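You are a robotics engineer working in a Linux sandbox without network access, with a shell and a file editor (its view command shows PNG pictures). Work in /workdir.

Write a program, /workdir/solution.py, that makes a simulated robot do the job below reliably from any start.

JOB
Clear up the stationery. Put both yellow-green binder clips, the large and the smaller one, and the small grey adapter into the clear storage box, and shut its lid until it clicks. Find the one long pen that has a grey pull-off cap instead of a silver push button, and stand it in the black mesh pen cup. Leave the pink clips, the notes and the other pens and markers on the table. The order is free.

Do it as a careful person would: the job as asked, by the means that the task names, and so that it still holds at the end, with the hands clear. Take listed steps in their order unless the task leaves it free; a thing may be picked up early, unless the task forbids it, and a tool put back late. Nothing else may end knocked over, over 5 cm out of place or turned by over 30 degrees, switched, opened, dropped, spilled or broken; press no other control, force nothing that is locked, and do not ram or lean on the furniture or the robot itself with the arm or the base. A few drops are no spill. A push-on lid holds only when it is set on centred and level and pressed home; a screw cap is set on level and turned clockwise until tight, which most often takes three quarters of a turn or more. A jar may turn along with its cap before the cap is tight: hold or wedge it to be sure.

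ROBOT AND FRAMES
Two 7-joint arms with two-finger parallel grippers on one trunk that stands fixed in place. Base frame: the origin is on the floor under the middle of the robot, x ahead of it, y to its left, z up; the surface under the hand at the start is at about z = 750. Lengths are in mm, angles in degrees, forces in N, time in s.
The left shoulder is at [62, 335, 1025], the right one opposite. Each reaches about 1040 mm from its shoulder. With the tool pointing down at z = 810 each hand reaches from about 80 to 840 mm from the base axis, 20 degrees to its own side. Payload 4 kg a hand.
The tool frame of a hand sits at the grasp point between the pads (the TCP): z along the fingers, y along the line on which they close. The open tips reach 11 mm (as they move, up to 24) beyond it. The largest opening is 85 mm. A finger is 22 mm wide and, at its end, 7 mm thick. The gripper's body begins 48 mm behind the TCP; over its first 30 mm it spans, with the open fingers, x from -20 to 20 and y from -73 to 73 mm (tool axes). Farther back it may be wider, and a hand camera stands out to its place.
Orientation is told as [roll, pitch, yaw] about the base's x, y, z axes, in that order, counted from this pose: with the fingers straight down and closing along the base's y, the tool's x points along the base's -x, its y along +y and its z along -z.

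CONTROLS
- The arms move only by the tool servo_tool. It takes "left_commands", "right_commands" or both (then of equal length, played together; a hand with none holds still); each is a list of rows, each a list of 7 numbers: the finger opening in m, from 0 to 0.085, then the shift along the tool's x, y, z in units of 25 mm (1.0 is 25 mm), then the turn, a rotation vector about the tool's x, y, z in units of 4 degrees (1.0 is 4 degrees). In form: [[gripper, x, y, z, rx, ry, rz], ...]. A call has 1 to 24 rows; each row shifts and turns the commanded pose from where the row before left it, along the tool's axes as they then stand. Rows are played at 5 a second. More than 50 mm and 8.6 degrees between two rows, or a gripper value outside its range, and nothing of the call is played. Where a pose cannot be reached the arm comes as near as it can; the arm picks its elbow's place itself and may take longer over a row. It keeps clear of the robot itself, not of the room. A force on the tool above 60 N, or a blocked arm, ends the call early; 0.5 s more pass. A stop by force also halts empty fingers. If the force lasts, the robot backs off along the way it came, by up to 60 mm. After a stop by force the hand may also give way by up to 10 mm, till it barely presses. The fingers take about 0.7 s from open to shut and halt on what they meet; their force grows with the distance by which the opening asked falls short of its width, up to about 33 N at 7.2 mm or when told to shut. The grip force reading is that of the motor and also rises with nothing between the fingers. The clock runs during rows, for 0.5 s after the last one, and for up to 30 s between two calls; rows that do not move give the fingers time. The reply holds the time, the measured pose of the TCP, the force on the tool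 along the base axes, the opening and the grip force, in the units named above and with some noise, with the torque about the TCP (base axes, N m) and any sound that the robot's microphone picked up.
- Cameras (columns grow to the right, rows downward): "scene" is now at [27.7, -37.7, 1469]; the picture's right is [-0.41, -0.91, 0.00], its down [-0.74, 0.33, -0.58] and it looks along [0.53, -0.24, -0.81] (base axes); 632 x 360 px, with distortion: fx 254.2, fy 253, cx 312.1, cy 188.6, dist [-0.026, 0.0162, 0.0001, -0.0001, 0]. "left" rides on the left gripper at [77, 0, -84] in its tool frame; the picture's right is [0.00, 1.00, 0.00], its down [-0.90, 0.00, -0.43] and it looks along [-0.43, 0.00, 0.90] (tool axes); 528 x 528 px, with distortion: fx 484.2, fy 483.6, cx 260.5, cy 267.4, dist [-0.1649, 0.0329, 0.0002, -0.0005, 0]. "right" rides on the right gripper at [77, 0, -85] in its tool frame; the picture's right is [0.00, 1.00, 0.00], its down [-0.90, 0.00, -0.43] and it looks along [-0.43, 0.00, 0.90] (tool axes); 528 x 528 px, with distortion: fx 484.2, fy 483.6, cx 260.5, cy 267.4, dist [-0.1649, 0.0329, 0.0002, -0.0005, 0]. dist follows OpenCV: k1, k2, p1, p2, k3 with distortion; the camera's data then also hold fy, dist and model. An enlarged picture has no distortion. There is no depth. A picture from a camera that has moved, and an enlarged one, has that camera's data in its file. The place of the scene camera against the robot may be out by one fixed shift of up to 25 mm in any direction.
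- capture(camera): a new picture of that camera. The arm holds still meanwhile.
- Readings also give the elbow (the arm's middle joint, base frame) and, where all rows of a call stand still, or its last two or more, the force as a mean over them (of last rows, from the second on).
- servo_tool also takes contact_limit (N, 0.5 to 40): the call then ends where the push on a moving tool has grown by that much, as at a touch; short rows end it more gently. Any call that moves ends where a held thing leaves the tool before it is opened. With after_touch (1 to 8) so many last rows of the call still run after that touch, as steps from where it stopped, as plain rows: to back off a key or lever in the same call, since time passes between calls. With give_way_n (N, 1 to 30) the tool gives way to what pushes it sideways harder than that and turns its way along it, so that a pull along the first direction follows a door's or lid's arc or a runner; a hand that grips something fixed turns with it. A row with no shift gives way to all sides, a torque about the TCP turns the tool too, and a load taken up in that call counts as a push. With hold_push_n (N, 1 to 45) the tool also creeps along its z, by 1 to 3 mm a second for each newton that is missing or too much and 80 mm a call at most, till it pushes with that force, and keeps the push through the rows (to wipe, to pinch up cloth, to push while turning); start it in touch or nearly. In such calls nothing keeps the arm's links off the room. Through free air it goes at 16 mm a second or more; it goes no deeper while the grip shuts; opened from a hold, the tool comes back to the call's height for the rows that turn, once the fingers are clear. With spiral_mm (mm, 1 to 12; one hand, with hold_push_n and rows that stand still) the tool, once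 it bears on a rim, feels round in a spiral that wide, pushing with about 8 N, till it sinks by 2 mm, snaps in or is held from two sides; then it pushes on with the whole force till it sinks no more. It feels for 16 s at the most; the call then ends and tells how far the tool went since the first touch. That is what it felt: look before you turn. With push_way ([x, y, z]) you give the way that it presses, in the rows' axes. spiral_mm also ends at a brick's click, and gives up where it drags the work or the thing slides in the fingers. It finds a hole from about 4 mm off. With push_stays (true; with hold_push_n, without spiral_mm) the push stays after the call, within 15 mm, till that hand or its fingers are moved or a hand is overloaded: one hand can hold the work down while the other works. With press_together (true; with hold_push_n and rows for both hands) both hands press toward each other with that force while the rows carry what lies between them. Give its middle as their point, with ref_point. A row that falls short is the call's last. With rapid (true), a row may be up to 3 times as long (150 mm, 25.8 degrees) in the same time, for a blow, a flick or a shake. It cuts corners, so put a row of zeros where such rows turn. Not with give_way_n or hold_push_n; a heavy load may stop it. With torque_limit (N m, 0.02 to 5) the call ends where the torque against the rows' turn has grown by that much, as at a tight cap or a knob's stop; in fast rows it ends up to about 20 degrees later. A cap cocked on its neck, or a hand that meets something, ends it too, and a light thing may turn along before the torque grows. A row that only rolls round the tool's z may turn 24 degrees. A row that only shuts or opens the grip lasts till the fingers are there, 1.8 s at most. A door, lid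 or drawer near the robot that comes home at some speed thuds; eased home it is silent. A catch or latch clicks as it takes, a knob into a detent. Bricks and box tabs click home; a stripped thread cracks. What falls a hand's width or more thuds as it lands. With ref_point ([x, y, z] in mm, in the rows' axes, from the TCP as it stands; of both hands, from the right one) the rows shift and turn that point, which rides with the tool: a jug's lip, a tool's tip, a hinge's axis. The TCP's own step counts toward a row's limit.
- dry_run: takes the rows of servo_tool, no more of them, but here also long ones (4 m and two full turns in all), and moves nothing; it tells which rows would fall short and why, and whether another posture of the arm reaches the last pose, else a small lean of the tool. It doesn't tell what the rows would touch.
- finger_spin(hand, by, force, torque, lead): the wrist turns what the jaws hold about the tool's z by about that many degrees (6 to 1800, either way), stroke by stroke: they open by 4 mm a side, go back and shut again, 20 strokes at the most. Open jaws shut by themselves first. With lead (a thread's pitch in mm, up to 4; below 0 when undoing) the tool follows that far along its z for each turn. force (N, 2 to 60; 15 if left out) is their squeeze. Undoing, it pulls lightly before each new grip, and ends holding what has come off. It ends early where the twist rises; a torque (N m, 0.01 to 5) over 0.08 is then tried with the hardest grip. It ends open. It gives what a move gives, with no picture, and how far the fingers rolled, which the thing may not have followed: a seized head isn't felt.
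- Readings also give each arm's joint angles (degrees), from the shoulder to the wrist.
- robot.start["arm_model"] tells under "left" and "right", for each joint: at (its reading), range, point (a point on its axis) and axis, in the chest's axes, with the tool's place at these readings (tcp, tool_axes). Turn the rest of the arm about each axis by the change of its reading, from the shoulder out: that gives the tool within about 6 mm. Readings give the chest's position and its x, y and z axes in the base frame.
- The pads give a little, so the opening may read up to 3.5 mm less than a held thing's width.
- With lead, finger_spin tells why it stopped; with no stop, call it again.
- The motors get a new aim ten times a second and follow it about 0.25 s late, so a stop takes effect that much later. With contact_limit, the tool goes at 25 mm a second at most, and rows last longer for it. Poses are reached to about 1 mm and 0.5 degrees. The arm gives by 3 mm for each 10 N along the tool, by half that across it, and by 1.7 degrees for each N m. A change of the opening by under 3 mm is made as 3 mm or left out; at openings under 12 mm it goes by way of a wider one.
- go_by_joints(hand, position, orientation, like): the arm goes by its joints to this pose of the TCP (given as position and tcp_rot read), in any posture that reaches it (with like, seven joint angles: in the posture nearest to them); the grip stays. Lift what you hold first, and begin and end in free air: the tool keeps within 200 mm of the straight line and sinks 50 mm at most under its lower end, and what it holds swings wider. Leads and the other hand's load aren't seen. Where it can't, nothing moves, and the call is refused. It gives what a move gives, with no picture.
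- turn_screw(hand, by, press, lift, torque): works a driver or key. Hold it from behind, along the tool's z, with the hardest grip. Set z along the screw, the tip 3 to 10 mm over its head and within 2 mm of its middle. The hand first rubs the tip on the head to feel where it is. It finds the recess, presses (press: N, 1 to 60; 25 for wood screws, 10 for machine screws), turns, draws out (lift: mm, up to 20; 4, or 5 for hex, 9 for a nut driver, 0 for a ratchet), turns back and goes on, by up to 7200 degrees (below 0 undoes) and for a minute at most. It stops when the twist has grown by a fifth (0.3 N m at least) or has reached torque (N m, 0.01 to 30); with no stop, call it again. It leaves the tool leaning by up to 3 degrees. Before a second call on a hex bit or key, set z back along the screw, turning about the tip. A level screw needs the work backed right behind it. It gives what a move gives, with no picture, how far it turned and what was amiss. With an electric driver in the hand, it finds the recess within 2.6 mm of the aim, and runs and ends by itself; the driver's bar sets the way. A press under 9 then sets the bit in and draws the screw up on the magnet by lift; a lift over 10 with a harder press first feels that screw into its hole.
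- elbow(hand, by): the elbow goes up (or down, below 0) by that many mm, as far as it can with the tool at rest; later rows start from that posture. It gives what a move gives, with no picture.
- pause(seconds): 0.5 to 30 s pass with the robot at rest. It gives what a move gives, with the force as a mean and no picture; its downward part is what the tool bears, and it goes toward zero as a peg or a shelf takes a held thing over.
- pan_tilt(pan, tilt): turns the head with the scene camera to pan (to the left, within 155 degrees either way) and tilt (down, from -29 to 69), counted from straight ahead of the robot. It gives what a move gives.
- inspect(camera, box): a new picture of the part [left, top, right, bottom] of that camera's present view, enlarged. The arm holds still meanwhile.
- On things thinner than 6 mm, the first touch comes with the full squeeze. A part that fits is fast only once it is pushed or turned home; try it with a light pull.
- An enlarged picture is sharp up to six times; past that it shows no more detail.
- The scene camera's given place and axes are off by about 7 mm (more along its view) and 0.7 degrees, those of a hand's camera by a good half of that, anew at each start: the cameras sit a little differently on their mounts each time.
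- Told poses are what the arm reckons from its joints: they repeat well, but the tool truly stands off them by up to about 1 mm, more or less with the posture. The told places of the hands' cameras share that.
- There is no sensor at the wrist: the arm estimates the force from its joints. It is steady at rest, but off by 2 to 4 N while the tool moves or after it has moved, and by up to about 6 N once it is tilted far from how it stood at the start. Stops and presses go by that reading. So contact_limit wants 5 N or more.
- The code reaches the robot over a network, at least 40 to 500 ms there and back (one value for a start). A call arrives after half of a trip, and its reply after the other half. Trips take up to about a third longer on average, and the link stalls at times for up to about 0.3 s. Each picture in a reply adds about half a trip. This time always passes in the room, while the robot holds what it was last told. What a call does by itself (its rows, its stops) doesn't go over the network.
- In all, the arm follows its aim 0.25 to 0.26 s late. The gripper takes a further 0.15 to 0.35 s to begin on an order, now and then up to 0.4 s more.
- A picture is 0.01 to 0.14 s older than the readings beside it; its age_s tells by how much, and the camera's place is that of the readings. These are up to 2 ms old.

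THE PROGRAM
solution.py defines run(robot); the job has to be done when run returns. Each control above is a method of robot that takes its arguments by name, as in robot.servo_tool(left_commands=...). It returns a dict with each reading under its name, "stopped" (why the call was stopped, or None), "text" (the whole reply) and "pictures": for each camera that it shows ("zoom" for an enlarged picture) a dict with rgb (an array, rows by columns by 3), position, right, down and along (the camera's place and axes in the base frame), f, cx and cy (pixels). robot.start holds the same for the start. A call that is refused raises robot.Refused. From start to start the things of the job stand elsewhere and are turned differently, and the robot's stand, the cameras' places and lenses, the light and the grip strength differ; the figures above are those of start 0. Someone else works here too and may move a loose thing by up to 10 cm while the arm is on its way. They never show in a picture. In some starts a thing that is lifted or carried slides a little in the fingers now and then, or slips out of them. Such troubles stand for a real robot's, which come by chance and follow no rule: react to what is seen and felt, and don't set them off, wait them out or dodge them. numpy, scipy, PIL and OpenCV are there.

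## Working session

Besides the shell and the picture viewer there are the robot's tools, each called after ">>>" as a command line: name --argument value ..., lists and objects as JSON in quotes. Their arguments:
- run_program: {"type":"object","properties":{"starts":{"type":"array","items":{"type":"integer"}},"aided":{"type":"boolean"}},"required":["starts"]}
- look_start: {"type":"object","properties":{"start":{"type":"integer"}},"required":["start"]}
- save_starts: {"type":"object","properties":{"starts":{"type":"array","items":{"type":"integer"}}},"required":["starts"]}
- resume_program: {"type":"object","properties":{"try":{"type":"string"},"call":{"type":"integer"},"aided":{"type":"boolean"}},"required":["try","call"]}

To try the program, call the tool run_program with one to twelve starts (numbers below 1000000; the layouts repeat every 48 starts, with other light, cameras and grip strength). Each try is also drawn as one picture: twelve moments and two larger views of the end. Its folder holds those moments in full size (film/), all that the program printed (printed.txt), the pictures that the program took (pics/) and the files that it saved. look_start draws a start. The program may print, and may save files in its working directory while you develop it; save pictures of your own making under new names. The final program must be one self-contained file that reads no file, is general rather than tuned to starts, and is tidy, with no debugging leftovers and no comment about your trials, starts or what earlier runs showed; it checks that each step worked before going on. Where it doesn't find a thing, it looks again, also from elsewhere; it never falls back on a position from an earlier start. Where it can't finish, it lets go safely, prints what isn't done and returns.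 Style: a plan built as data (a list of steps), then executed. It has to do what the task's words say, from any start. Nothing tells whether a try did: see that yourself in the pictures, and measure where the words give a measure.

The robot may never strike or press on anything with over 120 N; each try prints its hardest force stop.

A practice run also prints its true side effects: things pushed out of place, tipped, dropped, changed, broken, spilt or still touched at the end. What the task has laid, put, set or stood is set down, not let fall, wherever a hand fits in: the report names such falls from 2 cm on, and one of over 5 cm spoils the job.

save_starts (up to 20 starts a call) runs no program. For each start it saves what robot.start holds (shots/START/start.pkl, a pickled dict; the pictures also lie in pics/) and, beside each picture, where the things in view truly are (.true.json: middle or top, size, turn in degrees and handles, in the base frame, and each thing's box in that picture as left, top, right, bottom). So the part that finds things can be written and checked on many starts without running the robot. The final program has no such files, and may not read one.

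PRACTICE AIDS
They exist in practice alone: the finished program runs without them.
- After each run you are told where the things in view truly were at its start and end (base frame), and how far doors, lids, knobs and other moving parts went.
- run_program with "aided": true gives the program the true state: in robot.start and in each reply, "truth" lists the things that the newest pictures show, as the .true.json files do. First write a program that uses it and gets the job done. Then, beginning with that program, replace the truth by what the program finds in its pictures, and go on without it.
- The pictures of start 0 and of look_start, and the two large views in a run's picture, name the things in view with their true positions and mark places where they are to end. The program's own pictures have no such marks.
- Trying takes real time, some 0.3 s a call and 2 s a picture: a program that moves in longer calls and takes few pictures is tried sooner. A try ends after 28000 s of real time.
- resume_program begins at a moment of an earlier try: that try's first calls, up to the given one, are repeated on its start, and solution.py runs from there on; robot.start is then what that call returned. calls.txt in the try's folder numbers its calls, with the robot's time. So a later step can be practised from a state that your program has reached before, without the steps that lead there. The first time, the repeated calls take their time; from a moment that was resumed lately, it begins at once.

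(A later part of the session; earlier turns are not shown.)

>>> run_program --starts '[192,232,262,226,237,152,153,154,155,156,157,158]'

```text
start 192: the program ran to its end; ended at 296 s after 161 calls; force stops 0; side effects: none; picture: runs/033_start192/film.png
truly, at the start (base frame, mm): large binder clip middle [332.0, -43.0, 754.0], turned 98.0 degrees; storage box middle [717.0, -109.0, 798.0], turned 41.0 degrees; medium binder clip middle [421.0, -16.0, 753.0], turned -85.0 degrees; adapter middle [294.0, -317.0, 756.0], turned -141.0 degrees; storage box lid middle [826.0, -14.0, 827.0], turned to 182.3 degrees (shut 0.0, open 182.0); capped pen middle [420.0, -185.0, 755.0], turned 0.0 degrees; pen cup middle [317.0, 80.0, 799.0], turned -150.0 degrees; black pen button middle [572.0, 128.0, 756.0], slid to -0.0 (shut 0.0, open 7.0); medium green clip jaw middle [421.0, -17.0, 756.0], turned to -0.0 degrees (shut 0.0, open 36.0); upper medium green clip handle middle [423.0, -40.0, 754.0], turned to -0.0 degrees (shut 0.0, open 163.0); lower medium green clip handle middle [423.0, -40.0, 751.0], turned to -0.0 degrees (shut 0.0, open 163.0); memo note middle [607.0, 143.0, 750.0], its own corners [[588.0, 93.0, 750.0], [658.0, 124.0, 750.0], [627.0, 193.0, 750.0], [557.0, 163.0, 750.0]], 100% lying open; upper large green clip handle middle [327.0, -13.0, 754.0], turned to -0.0 degrees (shut 0.0, open 162.0); lower large green clip handle middle [327.0, -13.0, 752.0], turned to -0.0 degrees (shut 0.0, open 162.0); gel pen middle [638.0, 158.0, 755.0], turned 113.0 degrees; large green clip jaw middle [331.0, -41.0, 758.0], turned to -0.0 degrees (shut 0.0, open 36.0)
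truly, at the end (base frame, mm): storage box middle [718.0, -111.0, 798.0], turned 41.0 degrees; adapter middle [744.0, -161.0, 759.0], turned -137.0 degrees; storage box lid middle [716.0, -113.0, 855.0], turned to -0.0 degrees (shut 0.0, open 182.0); capped pen middle [319.0, 76.0, 819.0], turned -164.0 degrees; pen cup middle [317.0, 80.0, 799.0], turned -150.0 degrees; phone middle [590.0, -382.0, 754.0], turned 84.0 degrees; black pen refill middle [610.0, 331.0, 753.0], slid to -0.0 (shut 0.0, open 7.0)
truly, parts that move: storage box lid turns from 0 (shut) to 182 (open) degrees: 182.3 at the start, -0 to 182.3 on the way, -0 at the end; black pen button slides from 0 (shut) to 7 (open) mm: -0 at the start, -0 to -0 on the way, -0 at the end; medium green clip jaw turns from 0 (shut) to 36 (open) degrees: -0 at the start, -0 to -0 on the way, -0 at the end; upper medium green clip handle turns from 0 (shut) to 163 (open) degrees: -0 at the start, -0 to -0 on the way, -0 at the end; lower medium green clip handle turns from 0 (shut) to 163 (open) degrees: -0 at the start, -0 to -0 on the way, -0 at the end; upper large green clip handle turns from 0 (shut) to 162 (open) degrees: -0 at the start, -0 to -0 on the way, -0 at the end; lower large green clip handle turns from 0 (shut) to 162 (open) degrees: -0 at the start, -0 to -0 on the way, -0 at the end; large green clip jaw turns from 0 (shut) to 36 (open) degrees: -0 at the start, -0 to -0 on the way, -0 at the end
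Done.

start 232: the program ran to its end; ended at 360 s after 190 calls; force stops 0; side effects: none; picture: runs/033_start232/film.png
truly, at the start (base frame, mm): large binder clip middle [669.0, 87.0, 754.0], turned 140.0 degrees; storage box middle [759.0, -101.0, 798.0], turned -161.0 degrees; medium binder clip middle [534.0, 132.0, 753.0], turned -22.0 degrees; adapter middle [585.0, -101.0, 756.0], turned -88.0 degrees; storage box lid middle [622.0, -148.0, 827.0], turned to 182.3 degrees (shut 0.0, open 182.0); capped pen middle [520.0, -185.0, 755.0], turned 0.0 degrees; pen cup middle [482.0, 474.0, 799.0], turned -140.0 degrees; pen cap middle [521.0, -129.0, 755.0], turned 0.0 degrees
truly, at the end (base frame, mm): large binder clip middle [745.0, -56.0, 757.0], turned 168.0 degrees; storage box middle [759.0, -98.0, 798.0], turned -160.0 degrees; medium binder clip middle [784.0, -95.0, 756.0], turned -11.0 degrees; adapter middle [787.0, -156.0, 759.0], turned -122.0 degrees; storage box lid middle [761.0, -97.0, 855.0], turned to -0.0 degrees (shut 0.0, open 182.0); capped pen middle [481.0, 472.0, 819.0], turned -78.0 degrees; pen cup middle [482.0, 474.0, 799.0], turned -140.0 degrees; pen cap middle [481.0, 470.0, 875.0], turned -78.0 degrees
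truly, parts that move: storage box lid turns from 0 (shut) to 182 (open) degrees: 182.3 at the start, -0 to 182.3 on the way, -0 at the end; large green clip jaw turns from 0 (shut) to 36 (open) degrees: -0 at the start, -0 to -0 on the way, -0 at the end; upper large green clip handle turns from 0 (shut) to 162 (open) degrees: -0 at the start, -0 to -0 on the way, -0 at the end; lower large green clip handle turns from 0 (shut) to 162 (open) degrees: -0 at the start, -0 to -0 on the way, -0 at the end; medium green clip jaw turns from 0 (shut) to 36 (open) degrees: -0 at the start, -0 to -0 on the way, -0 at the end; upper medium green clip handle turns from 0 (shut) to 163 (open) degrees: -0 at the start, -0 to -0 on the way, -0 at the end; lower medium green clip handle turns from 0 (shut) to 163 (open) degrees: -0 at the start, -0 to -0 on the way, -0 at the end; small pink clip jaw turns from 0 (shut) to 36 (open) degrees: -0 at the start, -0 to -0 on the way, -0 at the end
Done.

start 262: the program ran to its end; ended at 353 s after 175 calls; force stops 0; side effects: none; picture: runs/033_start262/film.png
truly, at the start (base frame, mm): large binder clip middle [732.0, 21.0, 754.0], turned -138.0 degrees; storage box middle [829.0, -188.0, 798.0], turned 4.0 degrees; medium binder clip middle [365.0, 76.0, 753.0], turned 37.0 degrees; adapter middle [358.0, -74.0, 756.0], turned 136.0 degrees; storage box lid middle [974.0, -178.0, 827.0], turned to 182.3 degrees (shut 0.0, open 182.0); capped pen middle [470.0, -235.0, 755.0], turned 0.0 degrees; pen cup middle [551.0, 299.0, 799.0], turned 2.0 degrees; medium green clip jaw middle [365.0, 77.0, 756.0], turned to -0.0 degrees (shut 0.0, open 36.0); upper medium green clip handle middle [383.0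, 90.0, 754.0], turned to -0.0 degrees (shut 0.0, open 163.0); lower medium green clip handle middle [383.0, 90.0, 751.0], turned to -0.0 degrees (shut 0.0, open 163.0); pen cap middle [471.0, -179.0, 755.0], turned 0.0 degrees
truly, at the end (base frame, mm): storage box middle [828.0, -194.0, 798.0], turned 24.0 degrees; adapter middle [790.0, -150.0, 759.0], turned -155.0 degrees; storage box lid middle [826.0, -195.0, 855.0], turned to -0.0 degrees (shut 0.0, open 182.0); capped pen middle [549.0, 299.0, 819.0], turned -27.0 degrees; pen cup middle [551.0, 299.0, 799.0], turned 2.0 degrees; pen cap middle [550.0, 298.0, 875.0], turned -27.0 degrees; phone middle [640.0, -432.0, 754.0], turned 84.0 degrees
truly, parts that move: storage box lid turns from 0 (shut) to 182 (open) degrees: 182.3 at the start, -0 to 182.3 on the way, -0 at the end; medium green clip jaw turns from 0 (shut) to 36 (open) degrees: -0 at the start, -0 to -0 on the way, -0 at the end; upper medium green clip handle turns from 0 (shut) to 163 (open) degrees: -0 at the start, -0 to -0 on the way, -0 at the end; lower medium green clip handle turns from 0 (shut) to 163 (open) degrees: -0 at the start, -0 to -0 on the way, -0 at the end; upper large green clip handle turns from 0 (shut) to 162 (open) degrees: -0 at the start, -0 to -0 on the way, -0 at the end; lower large green clip handle turns from 0 (shut) to 162 (open) degrees: -0 at the start, -0 to -0 on the way, -0 at the end; small pink clip jaw turns from 0 (shut) to 36 (open) degrees: -0 at the start, -0 to -0 on the way, -0 at the end; upper small pink clip handle turns from 0 (shut) to 165 (open) degrees: -0 at the start, -0 to -0 on the way, -0 at the end
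Done.

start 226: the program ran to its end; ended at 323 s after 160 calls; force stops 0; side effects: none; picture: runs/033_start226/film.png
truly, at the start (base frame, mm): large binder clip middle [427.0, 148.0, 754.0], turned 66.0 degrees; storage box middle [828.0, -220.0, 798.0], turned -42.0 degrees; medium binder clip middle [567.0, -213.0, 753.0], turned 105.0 degrees; adapter middle [476.0, -189.0, 756.0], turned -87.0 degrees; storage box lid middle [935.0, -318.0, 827.0], turned to 182.3 degrees (shut 0.0, open 182.0); capped pen middle [520.0, -235.0, 755.0], turned 0.0 degrees; pen cup middle [512.0, 127.0, 799.0], turned 12.0 degrees; large green clip jaw middle [428.0, 150.0, 758.0], turned to -0.0 degrees (shut 0.0, open 36.0); upper large green clip handle middle [440.0, 176.0, 754.0], turned to -0.0 degrees (shut 0.0, open 162.0); lower large green clip handle middle [440.0, 176.0, 752.0], turned to -0.0 degrees (shut 0.0, open 162.0)
truly, at the end (base frame, mm): storage box middle [831.0, -218.0, 798.0], turned -41.0 degrees; adapter middle [855.0, -155.0, 759.0], turned -40.0 degrees; storage box lid middle [829.0, -217.0, 855.0], turned to -0.0 degrees (shut 0.0, open 182.0); capped pen middle [510.0, 130.0, 819.0], turned -47.0 degrees; pen cup middle [512.0, 127.0, 799.0], turned 12.0 degrees; phone middle [690.0, -432.0, 754.0], turned 84.0 degrees
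truly, parts that move: storage box lid turns from 0 (shut) to 182 (open) degrees: 182.3 at the start, -0 to 182.3 on the way, -0 at the end; large green clip jaw turns from 0 (shut) to 36 (open) degrees: -0 at the start, -0 to -0 on the way, -0 at the end; upper large green clip handle turns from 0 (shut) to 162 (open) degrees: -0 at the start, -0 to -0 on the way, -0 at the end; lower large green clip handle turns from 0 (shut) to 162 (open) degrees: -0 at the start, -0 to -0 on the way, -0 at the end; medium green clip jaw turns from 0 (shut) to 36 (open) degrees: -0 at the start, -0 to -0 on the way, -0 at the end; upper medium green clip handle turns from 0 (shut) to 163 (open) degrees: -0 at the start, -0 to -0 on the way, -0 at the end; lower medium green clip handle turns from 0 (shut) to 163 (open) degrees: -0 at the start, -0 to -0 on the way, 0 at the end; black pen button slides from 0 (shut) to 7 (open) mm: -0 at the start, -0 to -0 on the way, -0 at the end
Done.

start 237: the program ran to its end; ended at 321 s after 160 calls; force stops 0; side effects: none; picture: runs/033_start237/film.png
truly, at the start (base frame, mm): large binder clip middle [417.0, 146.0, 754.0], turned -9.0 degrees; storage box middle [636.0, -185.0, 798.0], turned 164.0 degrees; medium binder clip middle [400.0, -83.0, 753.0], turned 137.0 degrees; adapter middle [624.0, 14.0, 756.0], turned 32.0 degrees; storage box lid middle [496.0, -145.0, 827.0], turned to 182.3 degrees (shut 0.0, open 182.0); capped pen middle [470.0, -235.0, 755.0], turned 0.0 degrees; pen cup middle [548.0, 345.0, 799.0], turned 163.0 degrees; medium green clip jaw middle [399.0, -82.0, 756.0], turned to -0.0 degrees (shut 0.0, open 36.0); upper medium green clip handle middle [383.0, -67.0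, 754.0], turned to -0.0 degrees (shut 0.0, open 163.0); lower medium green clip handle middle [383.0, -67.0, 751.0], turned to -0.0 degrees (shut 0.0, open 163.0); pen cap middle [471.0, -179.0, 755.0], turned 0.0 degrees; large green clip jaw middle [419.0, 146.0, 758.0], turned to -0.0 degrees (shut 0.0, open 36.0)
truly, at the end (base frame, mm): large binder clip middle [616.0, -206.0, 757.0], turned 0.0 degrees; storage box middle [637.0, -186.0, 798.0], turned 164.0 degrees; adapter middle [665.0, -220.0, 761.0], turned -16.0 degrees; storage box lid middle [639.0, -187.0, 855.0], turned to -0.0 degrees (shut 0.0, open 182.0); capped pen middle [548.0, 347.0, 819.0], turned -12.0 degrees; pen cup middle [548.0, 345.0, 799.0], turned 163.0 degrees; pen cap middle [549.0, 347.0, 875.0], turned -12.0 degrees; phone middle [640.0, -432.0, 754.0], turned 84.0 degrees
truly, parts that move: storage box lid turns from 0 (shut) to 182 (open) degrees: 182.3 at the start, -0 to 182.3 on the way, -0 at the end; medium green clip jaw turns from 0 (shut) to 36 (open) degrees: -0 at the start, -0 to -0 on the way, -0 at the end; upper medium green clip handle turns from 0 (shut) to 163 (open) degrees: -0 at the start, -0 to -0 on the way, -0 at the end; lower medium green clip handle turns from 0 (shut) to 163 (open) degrees: -0 at the start, -0 to -0 on the way, -0 at the end; large green clip jaw turns from 0 (shut) to 36 (open) degrees: -0 at the start, -0 to -0 on the way, -0 at the end; black pen button slides from 0 (shut) to 7 (open) mm: -0 at the start, -0 to -0 on the way, -0 at the end; small pink clip jaw turns from 0 (shut) to 36 (open) degrees: -0 at the start, -0 to -0 on the way, -0 at the end; upper small pink clip handle turns from 0 (shut) to 165 (open) degrees: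 -0 at the start, -0 to -0 on the way, -0 at the end
Done.

start 152: the program ran to its end; ended at 261 s after 156 calls; force stops 0; side effects: none; picture: runs/033_start152/film.png
truly, at the start (base frame, mm): large binder clip middle [412.0, 73.0, 754.0], turned 81.0 degrees; storage box middle [811.0, -254.0, 798.0], turned 30.0 degrees; medium binder clip middle [333.0, 23.0, 753.0], turned 148.0 degrees; adapter middle [585.0, -377.0, 756.0], turned 7.0 degrees; storage box lid middle [937.0, -183.0, 827.0], turned to 182.3 degrees (shut 0.0, open 182.0); capped pen middle [470.0, -285.0, 755.0], turned 0.0 degrees; pen cup middle [445.0, 336.0, 799.0], turned -136.0 degrees; large green clip jaw middle [412.0, 75.0, 758.0], turned to -0.0 degrees (shut 0.0, open 36.0); upper large green clip handle middle [417.0, 103.0, 754.0], turned to -0.0 degrees (shut 0.0, open 162.0); medium green clip jaw middle [332.0, 24.0, 756.0], turned to -0.0 degrees (shut 0.0, open 36.0); lower large green clip handle middle [417.0, 103.0, 752.0], turned to -0.0 degrees (shut 0.0, open 162.0); upper medium green clip handle middle [313.0, 36.0, 753.0], turned to -0.0 degrees (shut 0.0, open 163.0); lower medium green clip handle middle [313.0, 36.0, 751.0], turned to -0.0 degrees (shut 0.0, open 163.0)
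truly, at the end (base frame, mm): storage box middle [811.0, -257.0, 798.0], turned 29.0 degrees; adapter middle [842.0, -238.0, 759.0], turned 16.0 degrees; storage box lid middle [809.0, -258.0, 855.0], turned to -0.0 degrees (shut 0.0, open 182.0); capped pen middle [447.0, 333.0, 819.0], turned -17.0 degrees; pen cup middle [445.0, 336.0, 799.0], turned -136.0 degrees; pen cap middle [449.0, 332.0, 875.0], turned -17.0 degrees; phone middle [640.0, -482.0, 754.0], turned 84.0 degrees
truly, parts that move: storage box lid turns from 0 (shut) to 182 (open) degrees: 182.3 at the start, -0 to 182.3 on the way, -0 at the end; large green clip jaw turns from 0 (shut) to 36 (open) degrees: -0 at the start, -0 to -0 on the way, -0 at the end; upper large green clip handle turns from 0 (shut) to 162 (open) degrees: -0 at the start, -0 to -0 on the way, -0 at the end; medium green clip jaw turns from 0 (shut) to 36 (open) degrees: -0 at the start, -0 to -0 on the way, -0 at the end; lower large green clip handle turns from 0 (shut) to 162 (open) degrees: -0 at the start, -0 to -0 on the way, -0 at the end; upper medium green clip handle turns from 0 (shut) to 163 (open) degrees: -0 at the start, -0 to -0 on the way, -0 at the end; lower medium green clip handle turns from 0 (shut) to 163 (open) degrees: -0 at the start, -0 to -0 on the way, -0 at the end; small pink clip jaw turns from 0 (shut) to 36 (open) degrees: -0 at the start, -0 to -0 on the way, -0 at the end
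Done.

start 153: the program ran to its end; ended at 318 s after 187 calls; force stops 0; side effects: none; picture: runs/033_start153/film.png
truly, at the start (base frame, mm): large binder clip middle [730.0, -9.0, 754.0], turned -115.0 degrees; storage box middle [621.0, -130.0, 798.0], turned 0.0 degrees; medium binder clip middle [484.0, 48.0, 753.0], turned 122.0 degrees; adapter middle [653.0, -292.0, 756.0], turned -19.0 degrees; storage box lid middle [766.0, -130.0, 827.0], turned to 182.3 degrees (shut 0.0, open 182.0); capped pen middle [470.0, -235.0, 755.0], turned 0.0 degrees; pen cup middle [547.0, 328.0, 799.0], turned -69.0 degrees; pen cap middle [471.0, -179.0, 755.0], turned 0.0 degrees; upper medium green clip handle middle [471.0, 68.0, 754.0], turned to -0.0 degrees (shut 0.0, open 163.0)
truly, at the end (base frame, mm): large binder clip middle [619.0, -139.0, 757.0], turned -165.0 degrees; storage box middle [621.0, -132.0, 798.0], turned -1.0 degrees; medium binder clip middle [639.0, -191.0, 756.0], turned -180.0 degrees; adapter middle [661.0, -101.0, 759.0], turned -91.0 degrees; storage box lid middle [619.0, -132.0, 855.0], turned to -0.0 degrees (shut 0.0, open 182.0); capped pen middle [547.0, 324.0, 819.0], turned -113.0 degrees; pen cup middle [547.0, 328.0, 799.0], turned -69.0 degrees; pen cap middle [546.0, 323.0, 875.0], turned -113.0 degrees; phone middle [640.0, -432.0, 754.0], turned 84.0 degrees
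truly, parts that move: storage box lid turns from 0 (shut) to 182 (open) degrees: 182.3 at the start, -0 to 182.3 on the way, -0 at the end; upper medium green clip handle turns from 0 (shut) to 163 (open) degrees: -0 at the start, -0 to -0 on the way, -0 at the end; small pink clip jaw turns from 0 (shut) to 36 (open) degrees: -0 at the start, -0 to -0 on the way, -0 at the end; upper small pink clip handle turns from 0 (shut) to 165 (open) degrees: -0 at the start, -0 to -0 on the way, -0 at the end; lower small pink clip handle turns from 0 (shut) to 165 (open) degrees: -0 at the start, -0 to -0 on the way, -0 at the end; black pen button slides from 0 (shut) to 7 (open) mm: -0 at the start, -0 to -0 on the way, -0 at the end; black pen refill slides from 0 (shut) to 7 (open) mm: -0 at the start, -0 to -0 on the way, -0 at the end; large green clip jaw turns from 0 (shut) to 36 (open) degrees: -0 at the start, -0 to -0 on the way, -0 at the end
Done.

start 154: the program ran to its end; ended at 290 s after 158 calls; force stops 0; side effects: none; picture: runs/033_start154/film.png
truly, at the start (base frame, mm): large binder clip middle [399.0, 2.0, 754.0], turned -126.0 degrees; storage box middle [799.0, -163.0, 798.0], turned 47.0 degrees; medium binder clip middle [359.0, 61.0, 753.0], turned 37.0 degrees; adapter middle [358.0, -116.0, 756.0], turned 11.0 degrees; storage box lid middle [898.0, -57.0, 827.0], turned to 182.3 degrees (shut 0.0, open 182.0); capped pen middle [420.0, -235.0, 755.0], turned 0.0 degrees; pen cup middle [413.0, 420.0, 799.0], turned -92.0 degrees; upper medium green clip handle middle [377.0, 75.0, 754.0], turned to -0.0 degrees (shut 0.0, open 163.0); lower medium green clip handle middle [377.0, 75.0, 751.0], turned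 to -0.0 degrees (shut 0.0, open 163.0); medium green clip jaw middle [359.0, 62.0, 756.0], turned to -0.0 degrees (shut 0.0, open 36.0); large green clip jaw middle [398.0, 1.0, 758.0], turned to -0.0 degrees (shut 0.0, open 36.0); black pen button middle [572.0, 78.0, 756.0], slid to -0.0 (shut 0.0, open 7.0); upper large green clip handle middle [381.0, -22.0, 754.0], turned to -0.0 degrees (shut 0.0, open 162.0); lower large green clip handle middle [382.0, -22.0, 752.0], turned to -0.0 degrees (shut 0.0, open 162.0); memo note middle [607.0, 93.0, 750.0], its own corners [[588.0, 43.0, 750.0], [657.0, 74.0, 750.0], [627.0, 143.0, 750.0], [557.0, 113.0, 750.0]], 100% lying open; memo note middle [596.0, 195.0, 750.0], its own corners [[628.0, 152.0, 750.0], [639.0, 227.0, 750.0], [564.0, 239.0, 750.0], [553.0, 164.0, 750.0]], 100% lying open
truly, at the end (base frame, mm): large binder clip middle [770.0, -157.0, 757.0], turned 46.0 degrees; storage box middle [800.0, -164.0, 798.0], turned 47.0 degrees; adapter middle [828.0, -139.0, 759.0], turned 49.0 degrees; storage box lid middle [799.0, -166.0, 855.0], turned to -0.0 degrees (shut 0.0, open 182.0); capped pen middle [416.0, 421.0, 819.0], turned -107.0 degrees; pen cup middle [413.0, 420.0, 799.0], turned -91.0 degrees; pen cap middle [416.0, 420.0, 875.0], turned -107.0 degrees; phone middle [590.0, -432.0, 754.0], turned 84.0 degrees
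truly, parts that move: storage box lid turns from 0 (shut) to 182 (open) degrees: 182.3 at the start, -0 to 182.3 on the way, -0 at the end; upper medium green clip handle turns from 0 (shut) to 163 (open) degrees: -0 at the start, -0 to -0 on the way, -0 at the end; lower medium green clip handle turns from 0 (shut) to 163 (open) degrees: -0 at the start, -0 to -0 on the way, -0 at the end; medium green clip jaw turns from 0 (shut) to 36 (open) degrees: -0 at the start, -0 to -0 on the way, -0 at the end; large green clip jaw turns from 0 (shut) to 36 (open) degrees: -0 at the start, -0 to -0 on the way, -0 at the end; black pen button slides from 0 (shut) to 7 (open) mm: -0 at the start, -0 to -0 on the way, -0 at the end; upper large green clip handle turns from 0 (shut) to 162 (open) degrees: -0 at the start, -0 to -0 on the way, -0 at the end; lower large green clip handle turns from 0 (shut) to 162 (open) degrees: -0 at the start, -0 to -0 on the way, -0 at the end
Done.

start 155: the program ran to its end; ended at 391 s after 175 calls; force stops 0; side effects: none; picture: runs/033_start155/film.png
truly, at the start (base frame, mm): large binder clip middle [634.0, -30.0, 754.0], turned 126.0 degrees; storage box middle [754.0, -223.0, 798.0], turned 45.0 degrees; medium binder clip middle [409.0, -115.0, 753.0], turned -80.0 degrees; adapter middle [507.0, -339.0, 756.0], turned 124.0 degrees; storage box lid middle [856.0, -121.0, 827.0], turned to 182.3 degrees (shut 0.0, open 182.0); capped pen middle [520.0, -235.0, 755.0], turned 0.0 degrees; pen cup middle [614.0, 378.0, 799.0], turned 120.0 degrees; upper medium green clip handle middle [414.0, -138.0, 754.0], turned to -0.0 degrees (shut 0.0, open 163.0); lower medium green clip handle middle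 [414.0, -138.0, 751.0], turned to -0.0 degrees (shut 0.0, open 163.0); medium green clip jaw middle [410.0, -116.0, 756.0], turned to -0.0 degrees (shut 0.0, open 36.0); pen cap middle [521.0, -179.0, 755.0], turned 0.0 degrees; upper large green clip handle middle [616.0, -6.0, 754.0], turned to -0.0 degrees (shut 0.0, open 162.0); lower large green clip handle middle [616.0, -6.0, 752.0], turned to -0.0 degrees (shut 0.0, open 162.0); large green clip jaw middle [633.0, -29.0, 758.0], turned to -0.0 degrees (shut 0.0, open 36.0); black pen button middle [672.0, 78.0, 756.0], slid to -0.0 (shut 0.0, open 7.0); memo note middle [707.0, 93.0, 750.0], its own corners [[688.0, 43.0, 750.0], [757.0, 74.0, 750.0], [727.0, 143.0, 750.0], [657.0, 113.0, 750.0]], 100% lying open
truly, at the end (base frame, mm): large binder clip middle [773.0, -249.0, 757.0], turned 75.0 degrees; storage box middle [754.0, -226.0, 798.0], turned 45.0 degrees; medium binder clip middle [719.0, -222.0, 756.0], turned -120.0 degrees; adapter middle [749.0, -194.0, 759.0], turned -120.0 degrees; storage box lid middle [753.0, -227.0, 855.0], turned to -0.0 degrees (shut 0.0, open 182.0); capped pen middle [618.0, 378.0, 819.0], turned -162.0 degrees; pen cup middle [614.0, 378.0, 799.0], turned 120.0 degrees; pen cap middle [617.0, 377.0, 875.0], turned -162.0 degrees; phone middle [690.0, -432.0, 754.0], turned 84.0 degrees
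truly, parts that move: storage box lid turns from 0 (shut) to 182 (open) degrees: 182.3 at the start, -0 to 182.3 on the way, -0 at the end; upper medium green clip handle turns from 0 (shut) to 163 (open) degrees: -0 at the start, -0 to -0 on the way, -0 at the end; lower medium green clip handle turns from 0 (shut) to 163 (open) degrees: -0 at the start, -0 to -0 on the way, -0 at the end; medium green clip jaw turns from 0 (shut) to 36 (open) degrees: -0 at the start, -0 to -0 on the way, -0 at the end; upper large green clip handle turns from 0 (shut) to 162 (open) degrees: -0 at the start, -0 to -0 on the way, -0 at the end; lower large green clip handle turns from 0 (shut) to 162 (open) degrees: -0 at the start, -0 to -0 on the way, -0 at the end; large green clip jaw turns from 0 (shut) to 36 (open) degrees: -0 at the start, -0 to -0 on the way, -0 at the end; black pen button slides from 0 (shut) to 7 (open) mm: -0 at the start, -0 to -0 on the way, -0 at the end
stand the capped pen in the cup: the thing slipped out of the fingers
Done.

start 156: the program ran to its end; ended at 299 s after 156 calls; force stops 0; side effects: none; picture: runs/033_start156/film.png
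truly, at the start (base frame, mm): large binder clip middle [403.0, 67.0, 754.0], turned 104.0 degrees; storage box middle [662.0, -65.0, 798.0], turned 79.0 degrees; medium binder clip middle [380.0, -55.0, 753.0], turned -4.0 degrees; adapter middle [447.0, -325.0, 756.0], turned -177.0 degrees; storage box lid middle [689.0, 78.0, 827.0], turned to 182.3 degrees (shut 0.0, open 182.0); capped pen middle [420.0, -235.0, 755.0], turned 0.0 degrees; pen cup middle [477.0, 357.0, 799.0], turned 8.0 degrees; pen cap middle [421.0, -179.0, 755.0], turned 0.0 degrees; upper large green clip handle middle [396.0, 96.0, 754.0], turned to -0.0 degrees (shut 0.0, open 162.0); large green clip jaw middle [403.0, 68.0, 758.0], turned to -0.0 degrees (shut 0.0, open 36.0); black pen button middle [572.0, 78.0, 756.0], slid to -0.0 (shut 0.0, open 7.0); medium green clip jaw middle [381.0, -55.0, 756.0], turned to -0.0 degrees (shut 0.0, open 36.0); upper medium green clip handle middle [404.0, -56.0, 754.0], turned to -0.0 degrees (shut 0.0, open 163.0); lower medium green clip handle middle [404.0, -56.0, 751.0], turned to -0.0 degrees (shut 0.0, open 163.0); memo note middle [596.0, 195.0, 750.0], its own corners [[628.0, 152.0, 750.0], [639.0, 227.0, 750.0], [564.0, 239.0, 750.0], [553.0, 164.0, 750.0]], 100% lying open; memo note middle [607.0, 93.0, 750.0], its own corners [[588.0, 43.0, 750.0], [657.0, 74.0, 750.0], [627.0, 143.0, 750.0], [557.0, 113.0, 750.0]], 100% lying open
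truly, at the end (base frame, mm): storage box middle [662.0, -66.0, 798.0], turned 80.0 degrees; adapter middle [680.0, -105.0, 759.0], turned -101.0 degrees; storage box lid middle [661.0, -68.0, 855.0], turned to -0.0 degrees (shut 0.0, open 182.0); capped pen middle [479.0, 356.0, 819.0], turned -18.0 degrees; pen cup middle [477.0, 357.0, 799.0], turned 8.0 degrees; pen cap middle [480.0, 356.0, 875.0], turned -18.0 degrees; phone middle [590.0, -432.0, 754.0], turned 84.0 degrees
truly, parts that move: storage box lid turns from 0 (shut) to 182 (open) degrees: 182.3 at the start, -0 to 182.3 on the way, -0 at the end; upper large green clip handle turns from 0 (shut) to 162 (open) degrees: -0 at the start, -0 to -0 on the way, -0 at the end; large green clip jaw turns from 0 (shut) to 36 (open) degrees: -0 at the start, -0 to -0 on the way, -0 at the end; black pen button slides from 0 (shut) to 7 (open) mm: -0 at the start, -0 to -0 on the way, -0 at the end; medium green clip jaw turns from 0 (shut) to 36 (open) degrees: -0 at the start, -0 to -0 on the way, -0 at the end; upper medium green clip handle turns from 0 (shut) to 163 (open) degrees: -0 at the start, -0 to -0 on the way, -0 at the end; lower medium green clip handle turns from 0 (shut) to 163 (open) degrees: -0 at the start, -0 to -0 on the way, -0 at the end; medium pink clip jaw turns from 0 (shut) to 36 (open) degrees: -0 at the start, -0 to -0 on the way, -0 at the end
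Done.

start 157: the program ran to its end; ended at 261 s after 154 calls; force stops 0; side effects: none; picture: runs/033_start157/film.png
truly, at the start (base frame, mm): large binder clip middle [473.0, 11.0, 754.0], turned 175.0 degrees; storage box middle [763.0, -46.0, 798.0], turned 37.0 degrees; medium binder clip middle [328.0, 229.0, 753.0], turned 49.0 degrees; adapter middle [329.0, -174.0, 756.0], turned -2.0 degrees; storage box lid middle [879.0, 41.0, 827.0], turned to 182.3 degrees (shut 0.0, open 182.0); capped pen middle [470.0, -185.0, 755.0], turned 0.0 degrees; pen cup middle [619.0, 438.0, 799.0], turned 1.0 degrees; pen cap middle [471.0, -129.0, 755.0], turned 0.0 degrees; medium green clip jaw middle [329.0, 230.0, 756.0], turned to -0.0 degrees (shut 0.0, open 36.0); upper medium green clip handle middle [344.0, 247.0, 754.0], turned to -0.0 degrees (shut 0.0, open 163.0)
truly, at the end (base frame, mm): large binder clip middle [749.0, -25.0, 757.0], turned -113.0 degrees; storage box middle [765.0, -48.0, 798.0], turned 36.0 degrees; adapter middle [810.0, -53.0, 759.0], turned 9.0 degrees; storage box lid middle [763.0, -49.0, 855.0], turned to -0.0 degrees (shut 0.0, open 182.0); capped pen middle [617.0, 439.0, 819.0], turned -2.0 degrees; pen cup middle [619.0, 438.0, 799.0], turned 1.0 degrees; pen cap middle [618.0, 438.0, 875.0], turned -2.0 degrees; phone middle [640.0, -382.0, 754.0], turned 84.0 degrees
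truly, parts that move: storage box lid turns from 0 (shut) to 182 (open) degrees: 182.3 at the start, -0 to 182.3 on the way, -0 at the end; medium green clip jaw turns from 0 (shut) to 36 (open) degrees: -0 at the start, -0 to -0 on the way, -0 at the end; upper medium green clip handle turns from 0 (shut) to 163 (open) degrees: -0 at the start, -0 to -0 on the way, -0 at the end; small pink clip jaw turns from 0 (shut) to 36 (open) degrees: -0 at the start, -0 to -0 on the way, -0 at the end; black pen refill slides from 0 (shut) to 7 (open) mm: -0 at the start, -0 to -0 on the way, -0 at the end; upper small pink clip handle turns from 0 (shut) to 165 (open) degrees: -0 at the start, -0 to -0 on the way, -0 at the end; lower small pink clip handle turns from 0 (shut) to 165 (open) degrees: -0 at the start, -0 to -0 on the way, -0 at the end; clear pen refill slides from 0 (shut) to 7 (open) mm: -0 at the start, -0 to -0 on the way, -0 at the end
Done.

start 158: the program ran to its end; ended at 301 s after 152 calls; force stops 0; side effects: none; picture: runs/033_start158/film.png
truly, at the start (base frame, mm): large binder clip middle [362.0, 224.0, 754.0], turned 116.0 degrees; storage box middle [736.0, -117.0, 798.0], turned 169.0 degrees; adapter middle [548.0, -361.0, 756.0], turned -63.0 degrees; storage box lid middle [593.0, -90.0, 827.0], turned to 182.3 degrees (shut 0.0, open 182.0); capped pen middle [470.0, -235.0, 755.0], turned 0.0 degrees; pen cup middle [457.0, 392.0, 799.0], turned 129.0 degrees; large green clip jaw middle [362.0, 226.0, 758.0], turned to -0.0 degrees (shut 0.0, open 36.0); upper large green clip handle middle [349.0, 251.0, 754.0], turned to -0.0 degrees (shut 0.0, open 162.0); lower large green clip handle middle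 [349.0, 251.0, 752.0], turned to -0.0 degrees (shut 0.0, open 162.0); black pen button middle [622.0, 78.0, 756.0], slid to -0.0 (shut 0.0, open 7.0); memo note middle [646.0, 195.0, 750.0], its own corners [[678.0, 152.0, 750.0], [690.0, 227.0, 750.0], [614.0, 239.0, 750.0], [603.0, 164.0, 750.0]], 100% lying open; memo note middle [657.0, 93.0, 750.0], its own corners [[638.0, 43.0, 750.0], [708.0, 74.0, 750.0], [677.0, 143.0, 750.0], [607.0, 113.0, 750.0]], 100% lying open; small pink clip jaw middle [654.0, 246.0, 755.0], turned to -0.0 degrees (shut 0.0, open 36.0); small binder clip middle [654.0, 246.0, 753.0], turned -50.0 degrees; upper small pink clip handle middle [665.0, 232.0, 754.0], turned to -0.0 degrees (shut 0.0, open 165.0); gel pen middle [688.0, 108.0, 755.0], turned 113.0 degrees
truly, at the end (base frame, mm): large binder clip middle [713.0, -136.0, 757.0], turned -25.0 degrees; storage box middle [737.0, -117.0, 798.0], turned 169.0 degrees; medium binder clip middle [740.0, -83.0, 756.0], turned 169.0 degrees; adapter middle [772.0, -118.0, 759.0], turned -13.0 degrees; storage box lid middle [740.0, -118.0, 855.0], turned to -0.0 degrees (shut 0.0, open 182.0); capped pen middle [460.0, 396.0, 819.0], turned -107.0 degrees; pen cup middle [457.0, 392.0, 799.0], turned 129.0 degrees; pen cap middle [459.0, 395.0, 875.0], turned -107.0 degrees; phone middle [640.0, -432.0, 754.0], turned 84.0 degrees
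truly, parts that move: storage box lid turns from 0 (shut) to 182 (open) degrees: 182.3 at the start, -0 to 182.3 on the way, -0 at the end; large green clip jaw turns from 0 (shut) to 36 (open) degrees: -0 at the start, -0 to -0 on the way, -0 at the end; upper large green clip handle turns from 0 (shut) to 162 (open) degrees: -0 at the start, -0 to -0 on the way, -0 at the end; lower large green clip handle turns from 0 (shut) to 162 (open) degrees: -0 at the start, -0 to -0 on the way, -0 at the end; black pen button slides from 0 (shut) to 7 (open) mm: -0 at the start, -0 to -0 on the way, -0 at the end; small pink clip jaw turns from 0 (shut) to 36 (open) degrees: -0 at the start, -0 to -0 on the way, -0 at the end; upper small pink clip handle turns from 0 (shut) to 165 (open) degrees: -0 at the start, -0 to -0 on the way, -0 at the end; black pen refill slides from 0 (shut) to 7 (open) mm: -0 at the start, -0 to -0 on the way, -0 at the end
Done.
```

```bash
cd /workdir && cat dev/endsheet.py | head -50; python3 dev/endsheet.py 033 192:718,-111:317,80 232:759,-98:482,474 262:828,-194:551,299 226:831,-218:512,127 237:637,-186:548,345 152:811,-257:445,336 153:621,-132:547,328 154:800,-164:413,420 155:754,-226:614,378 156:662,-66:477,357 157:765,-48:619,438 158:737,-117:457,392
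```

```text
import sys,glob,cv2,numpy as np
sys.path.insert(0,'/workdir/dev')
from pics import load,project
# endsheet.py PREFIX start:x,y:cupx,cupy ... -> last hand picture of the box, last head picture of the cup
tiles=[]
for a in sys.argv[2:]:
    s,b,c=a.split(':'); d=f'/workdir/runs/{sys.argv[1]}_start{s}'
    B=np.array([*map(float,b.split(',')),780]); C=np.array([*map(float,c.split(',')),820]); row=[]
    for P,pat,mm in((B,'*t.png',150),(C,'*zoom.png',110)):
        fs=sorted(glob.glob(d+'/pics/'+pat))[::-1]; best=None
        for f in (fs if P is B else fs[:5]):
            p=load(f); z=(P-p['position'])@p['along']; uv=project(p,P); h,w=p['rgb'].shape[:2]
            m=min(uv[0],uv[1],w-uv[0],h-uv[1])
            if z>0 and (best is None or m>best[0]): best=(m,p,uv,z,f)
            if P is B and z>0 and m>170: break
        m,p,uv,z,f=best; r=int(mm*p['f']/z)
        im=cv2.resize(cv2.getRectSubPix(p['rgb'][:,:,::-1].copy(),(2*r,2*r),tuple(map(float,uv))),(250,250),interpolation=cv2.INTER_AREA)
        cv2.putText(im,s+' '+f.split('/')[-1][:-4],(3,13),0,.45,(0,255,255)); row.append(im)
    tiles.append(np.hstack(row))
while len(tiles)%3: tiles.append(0*tiles[0])
cv2.imwrite('/workdir/viz/s.png',np.vstack([np.hstack(tiles[i:i+3]) for i in range(0,len(tiles),3)]))
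```

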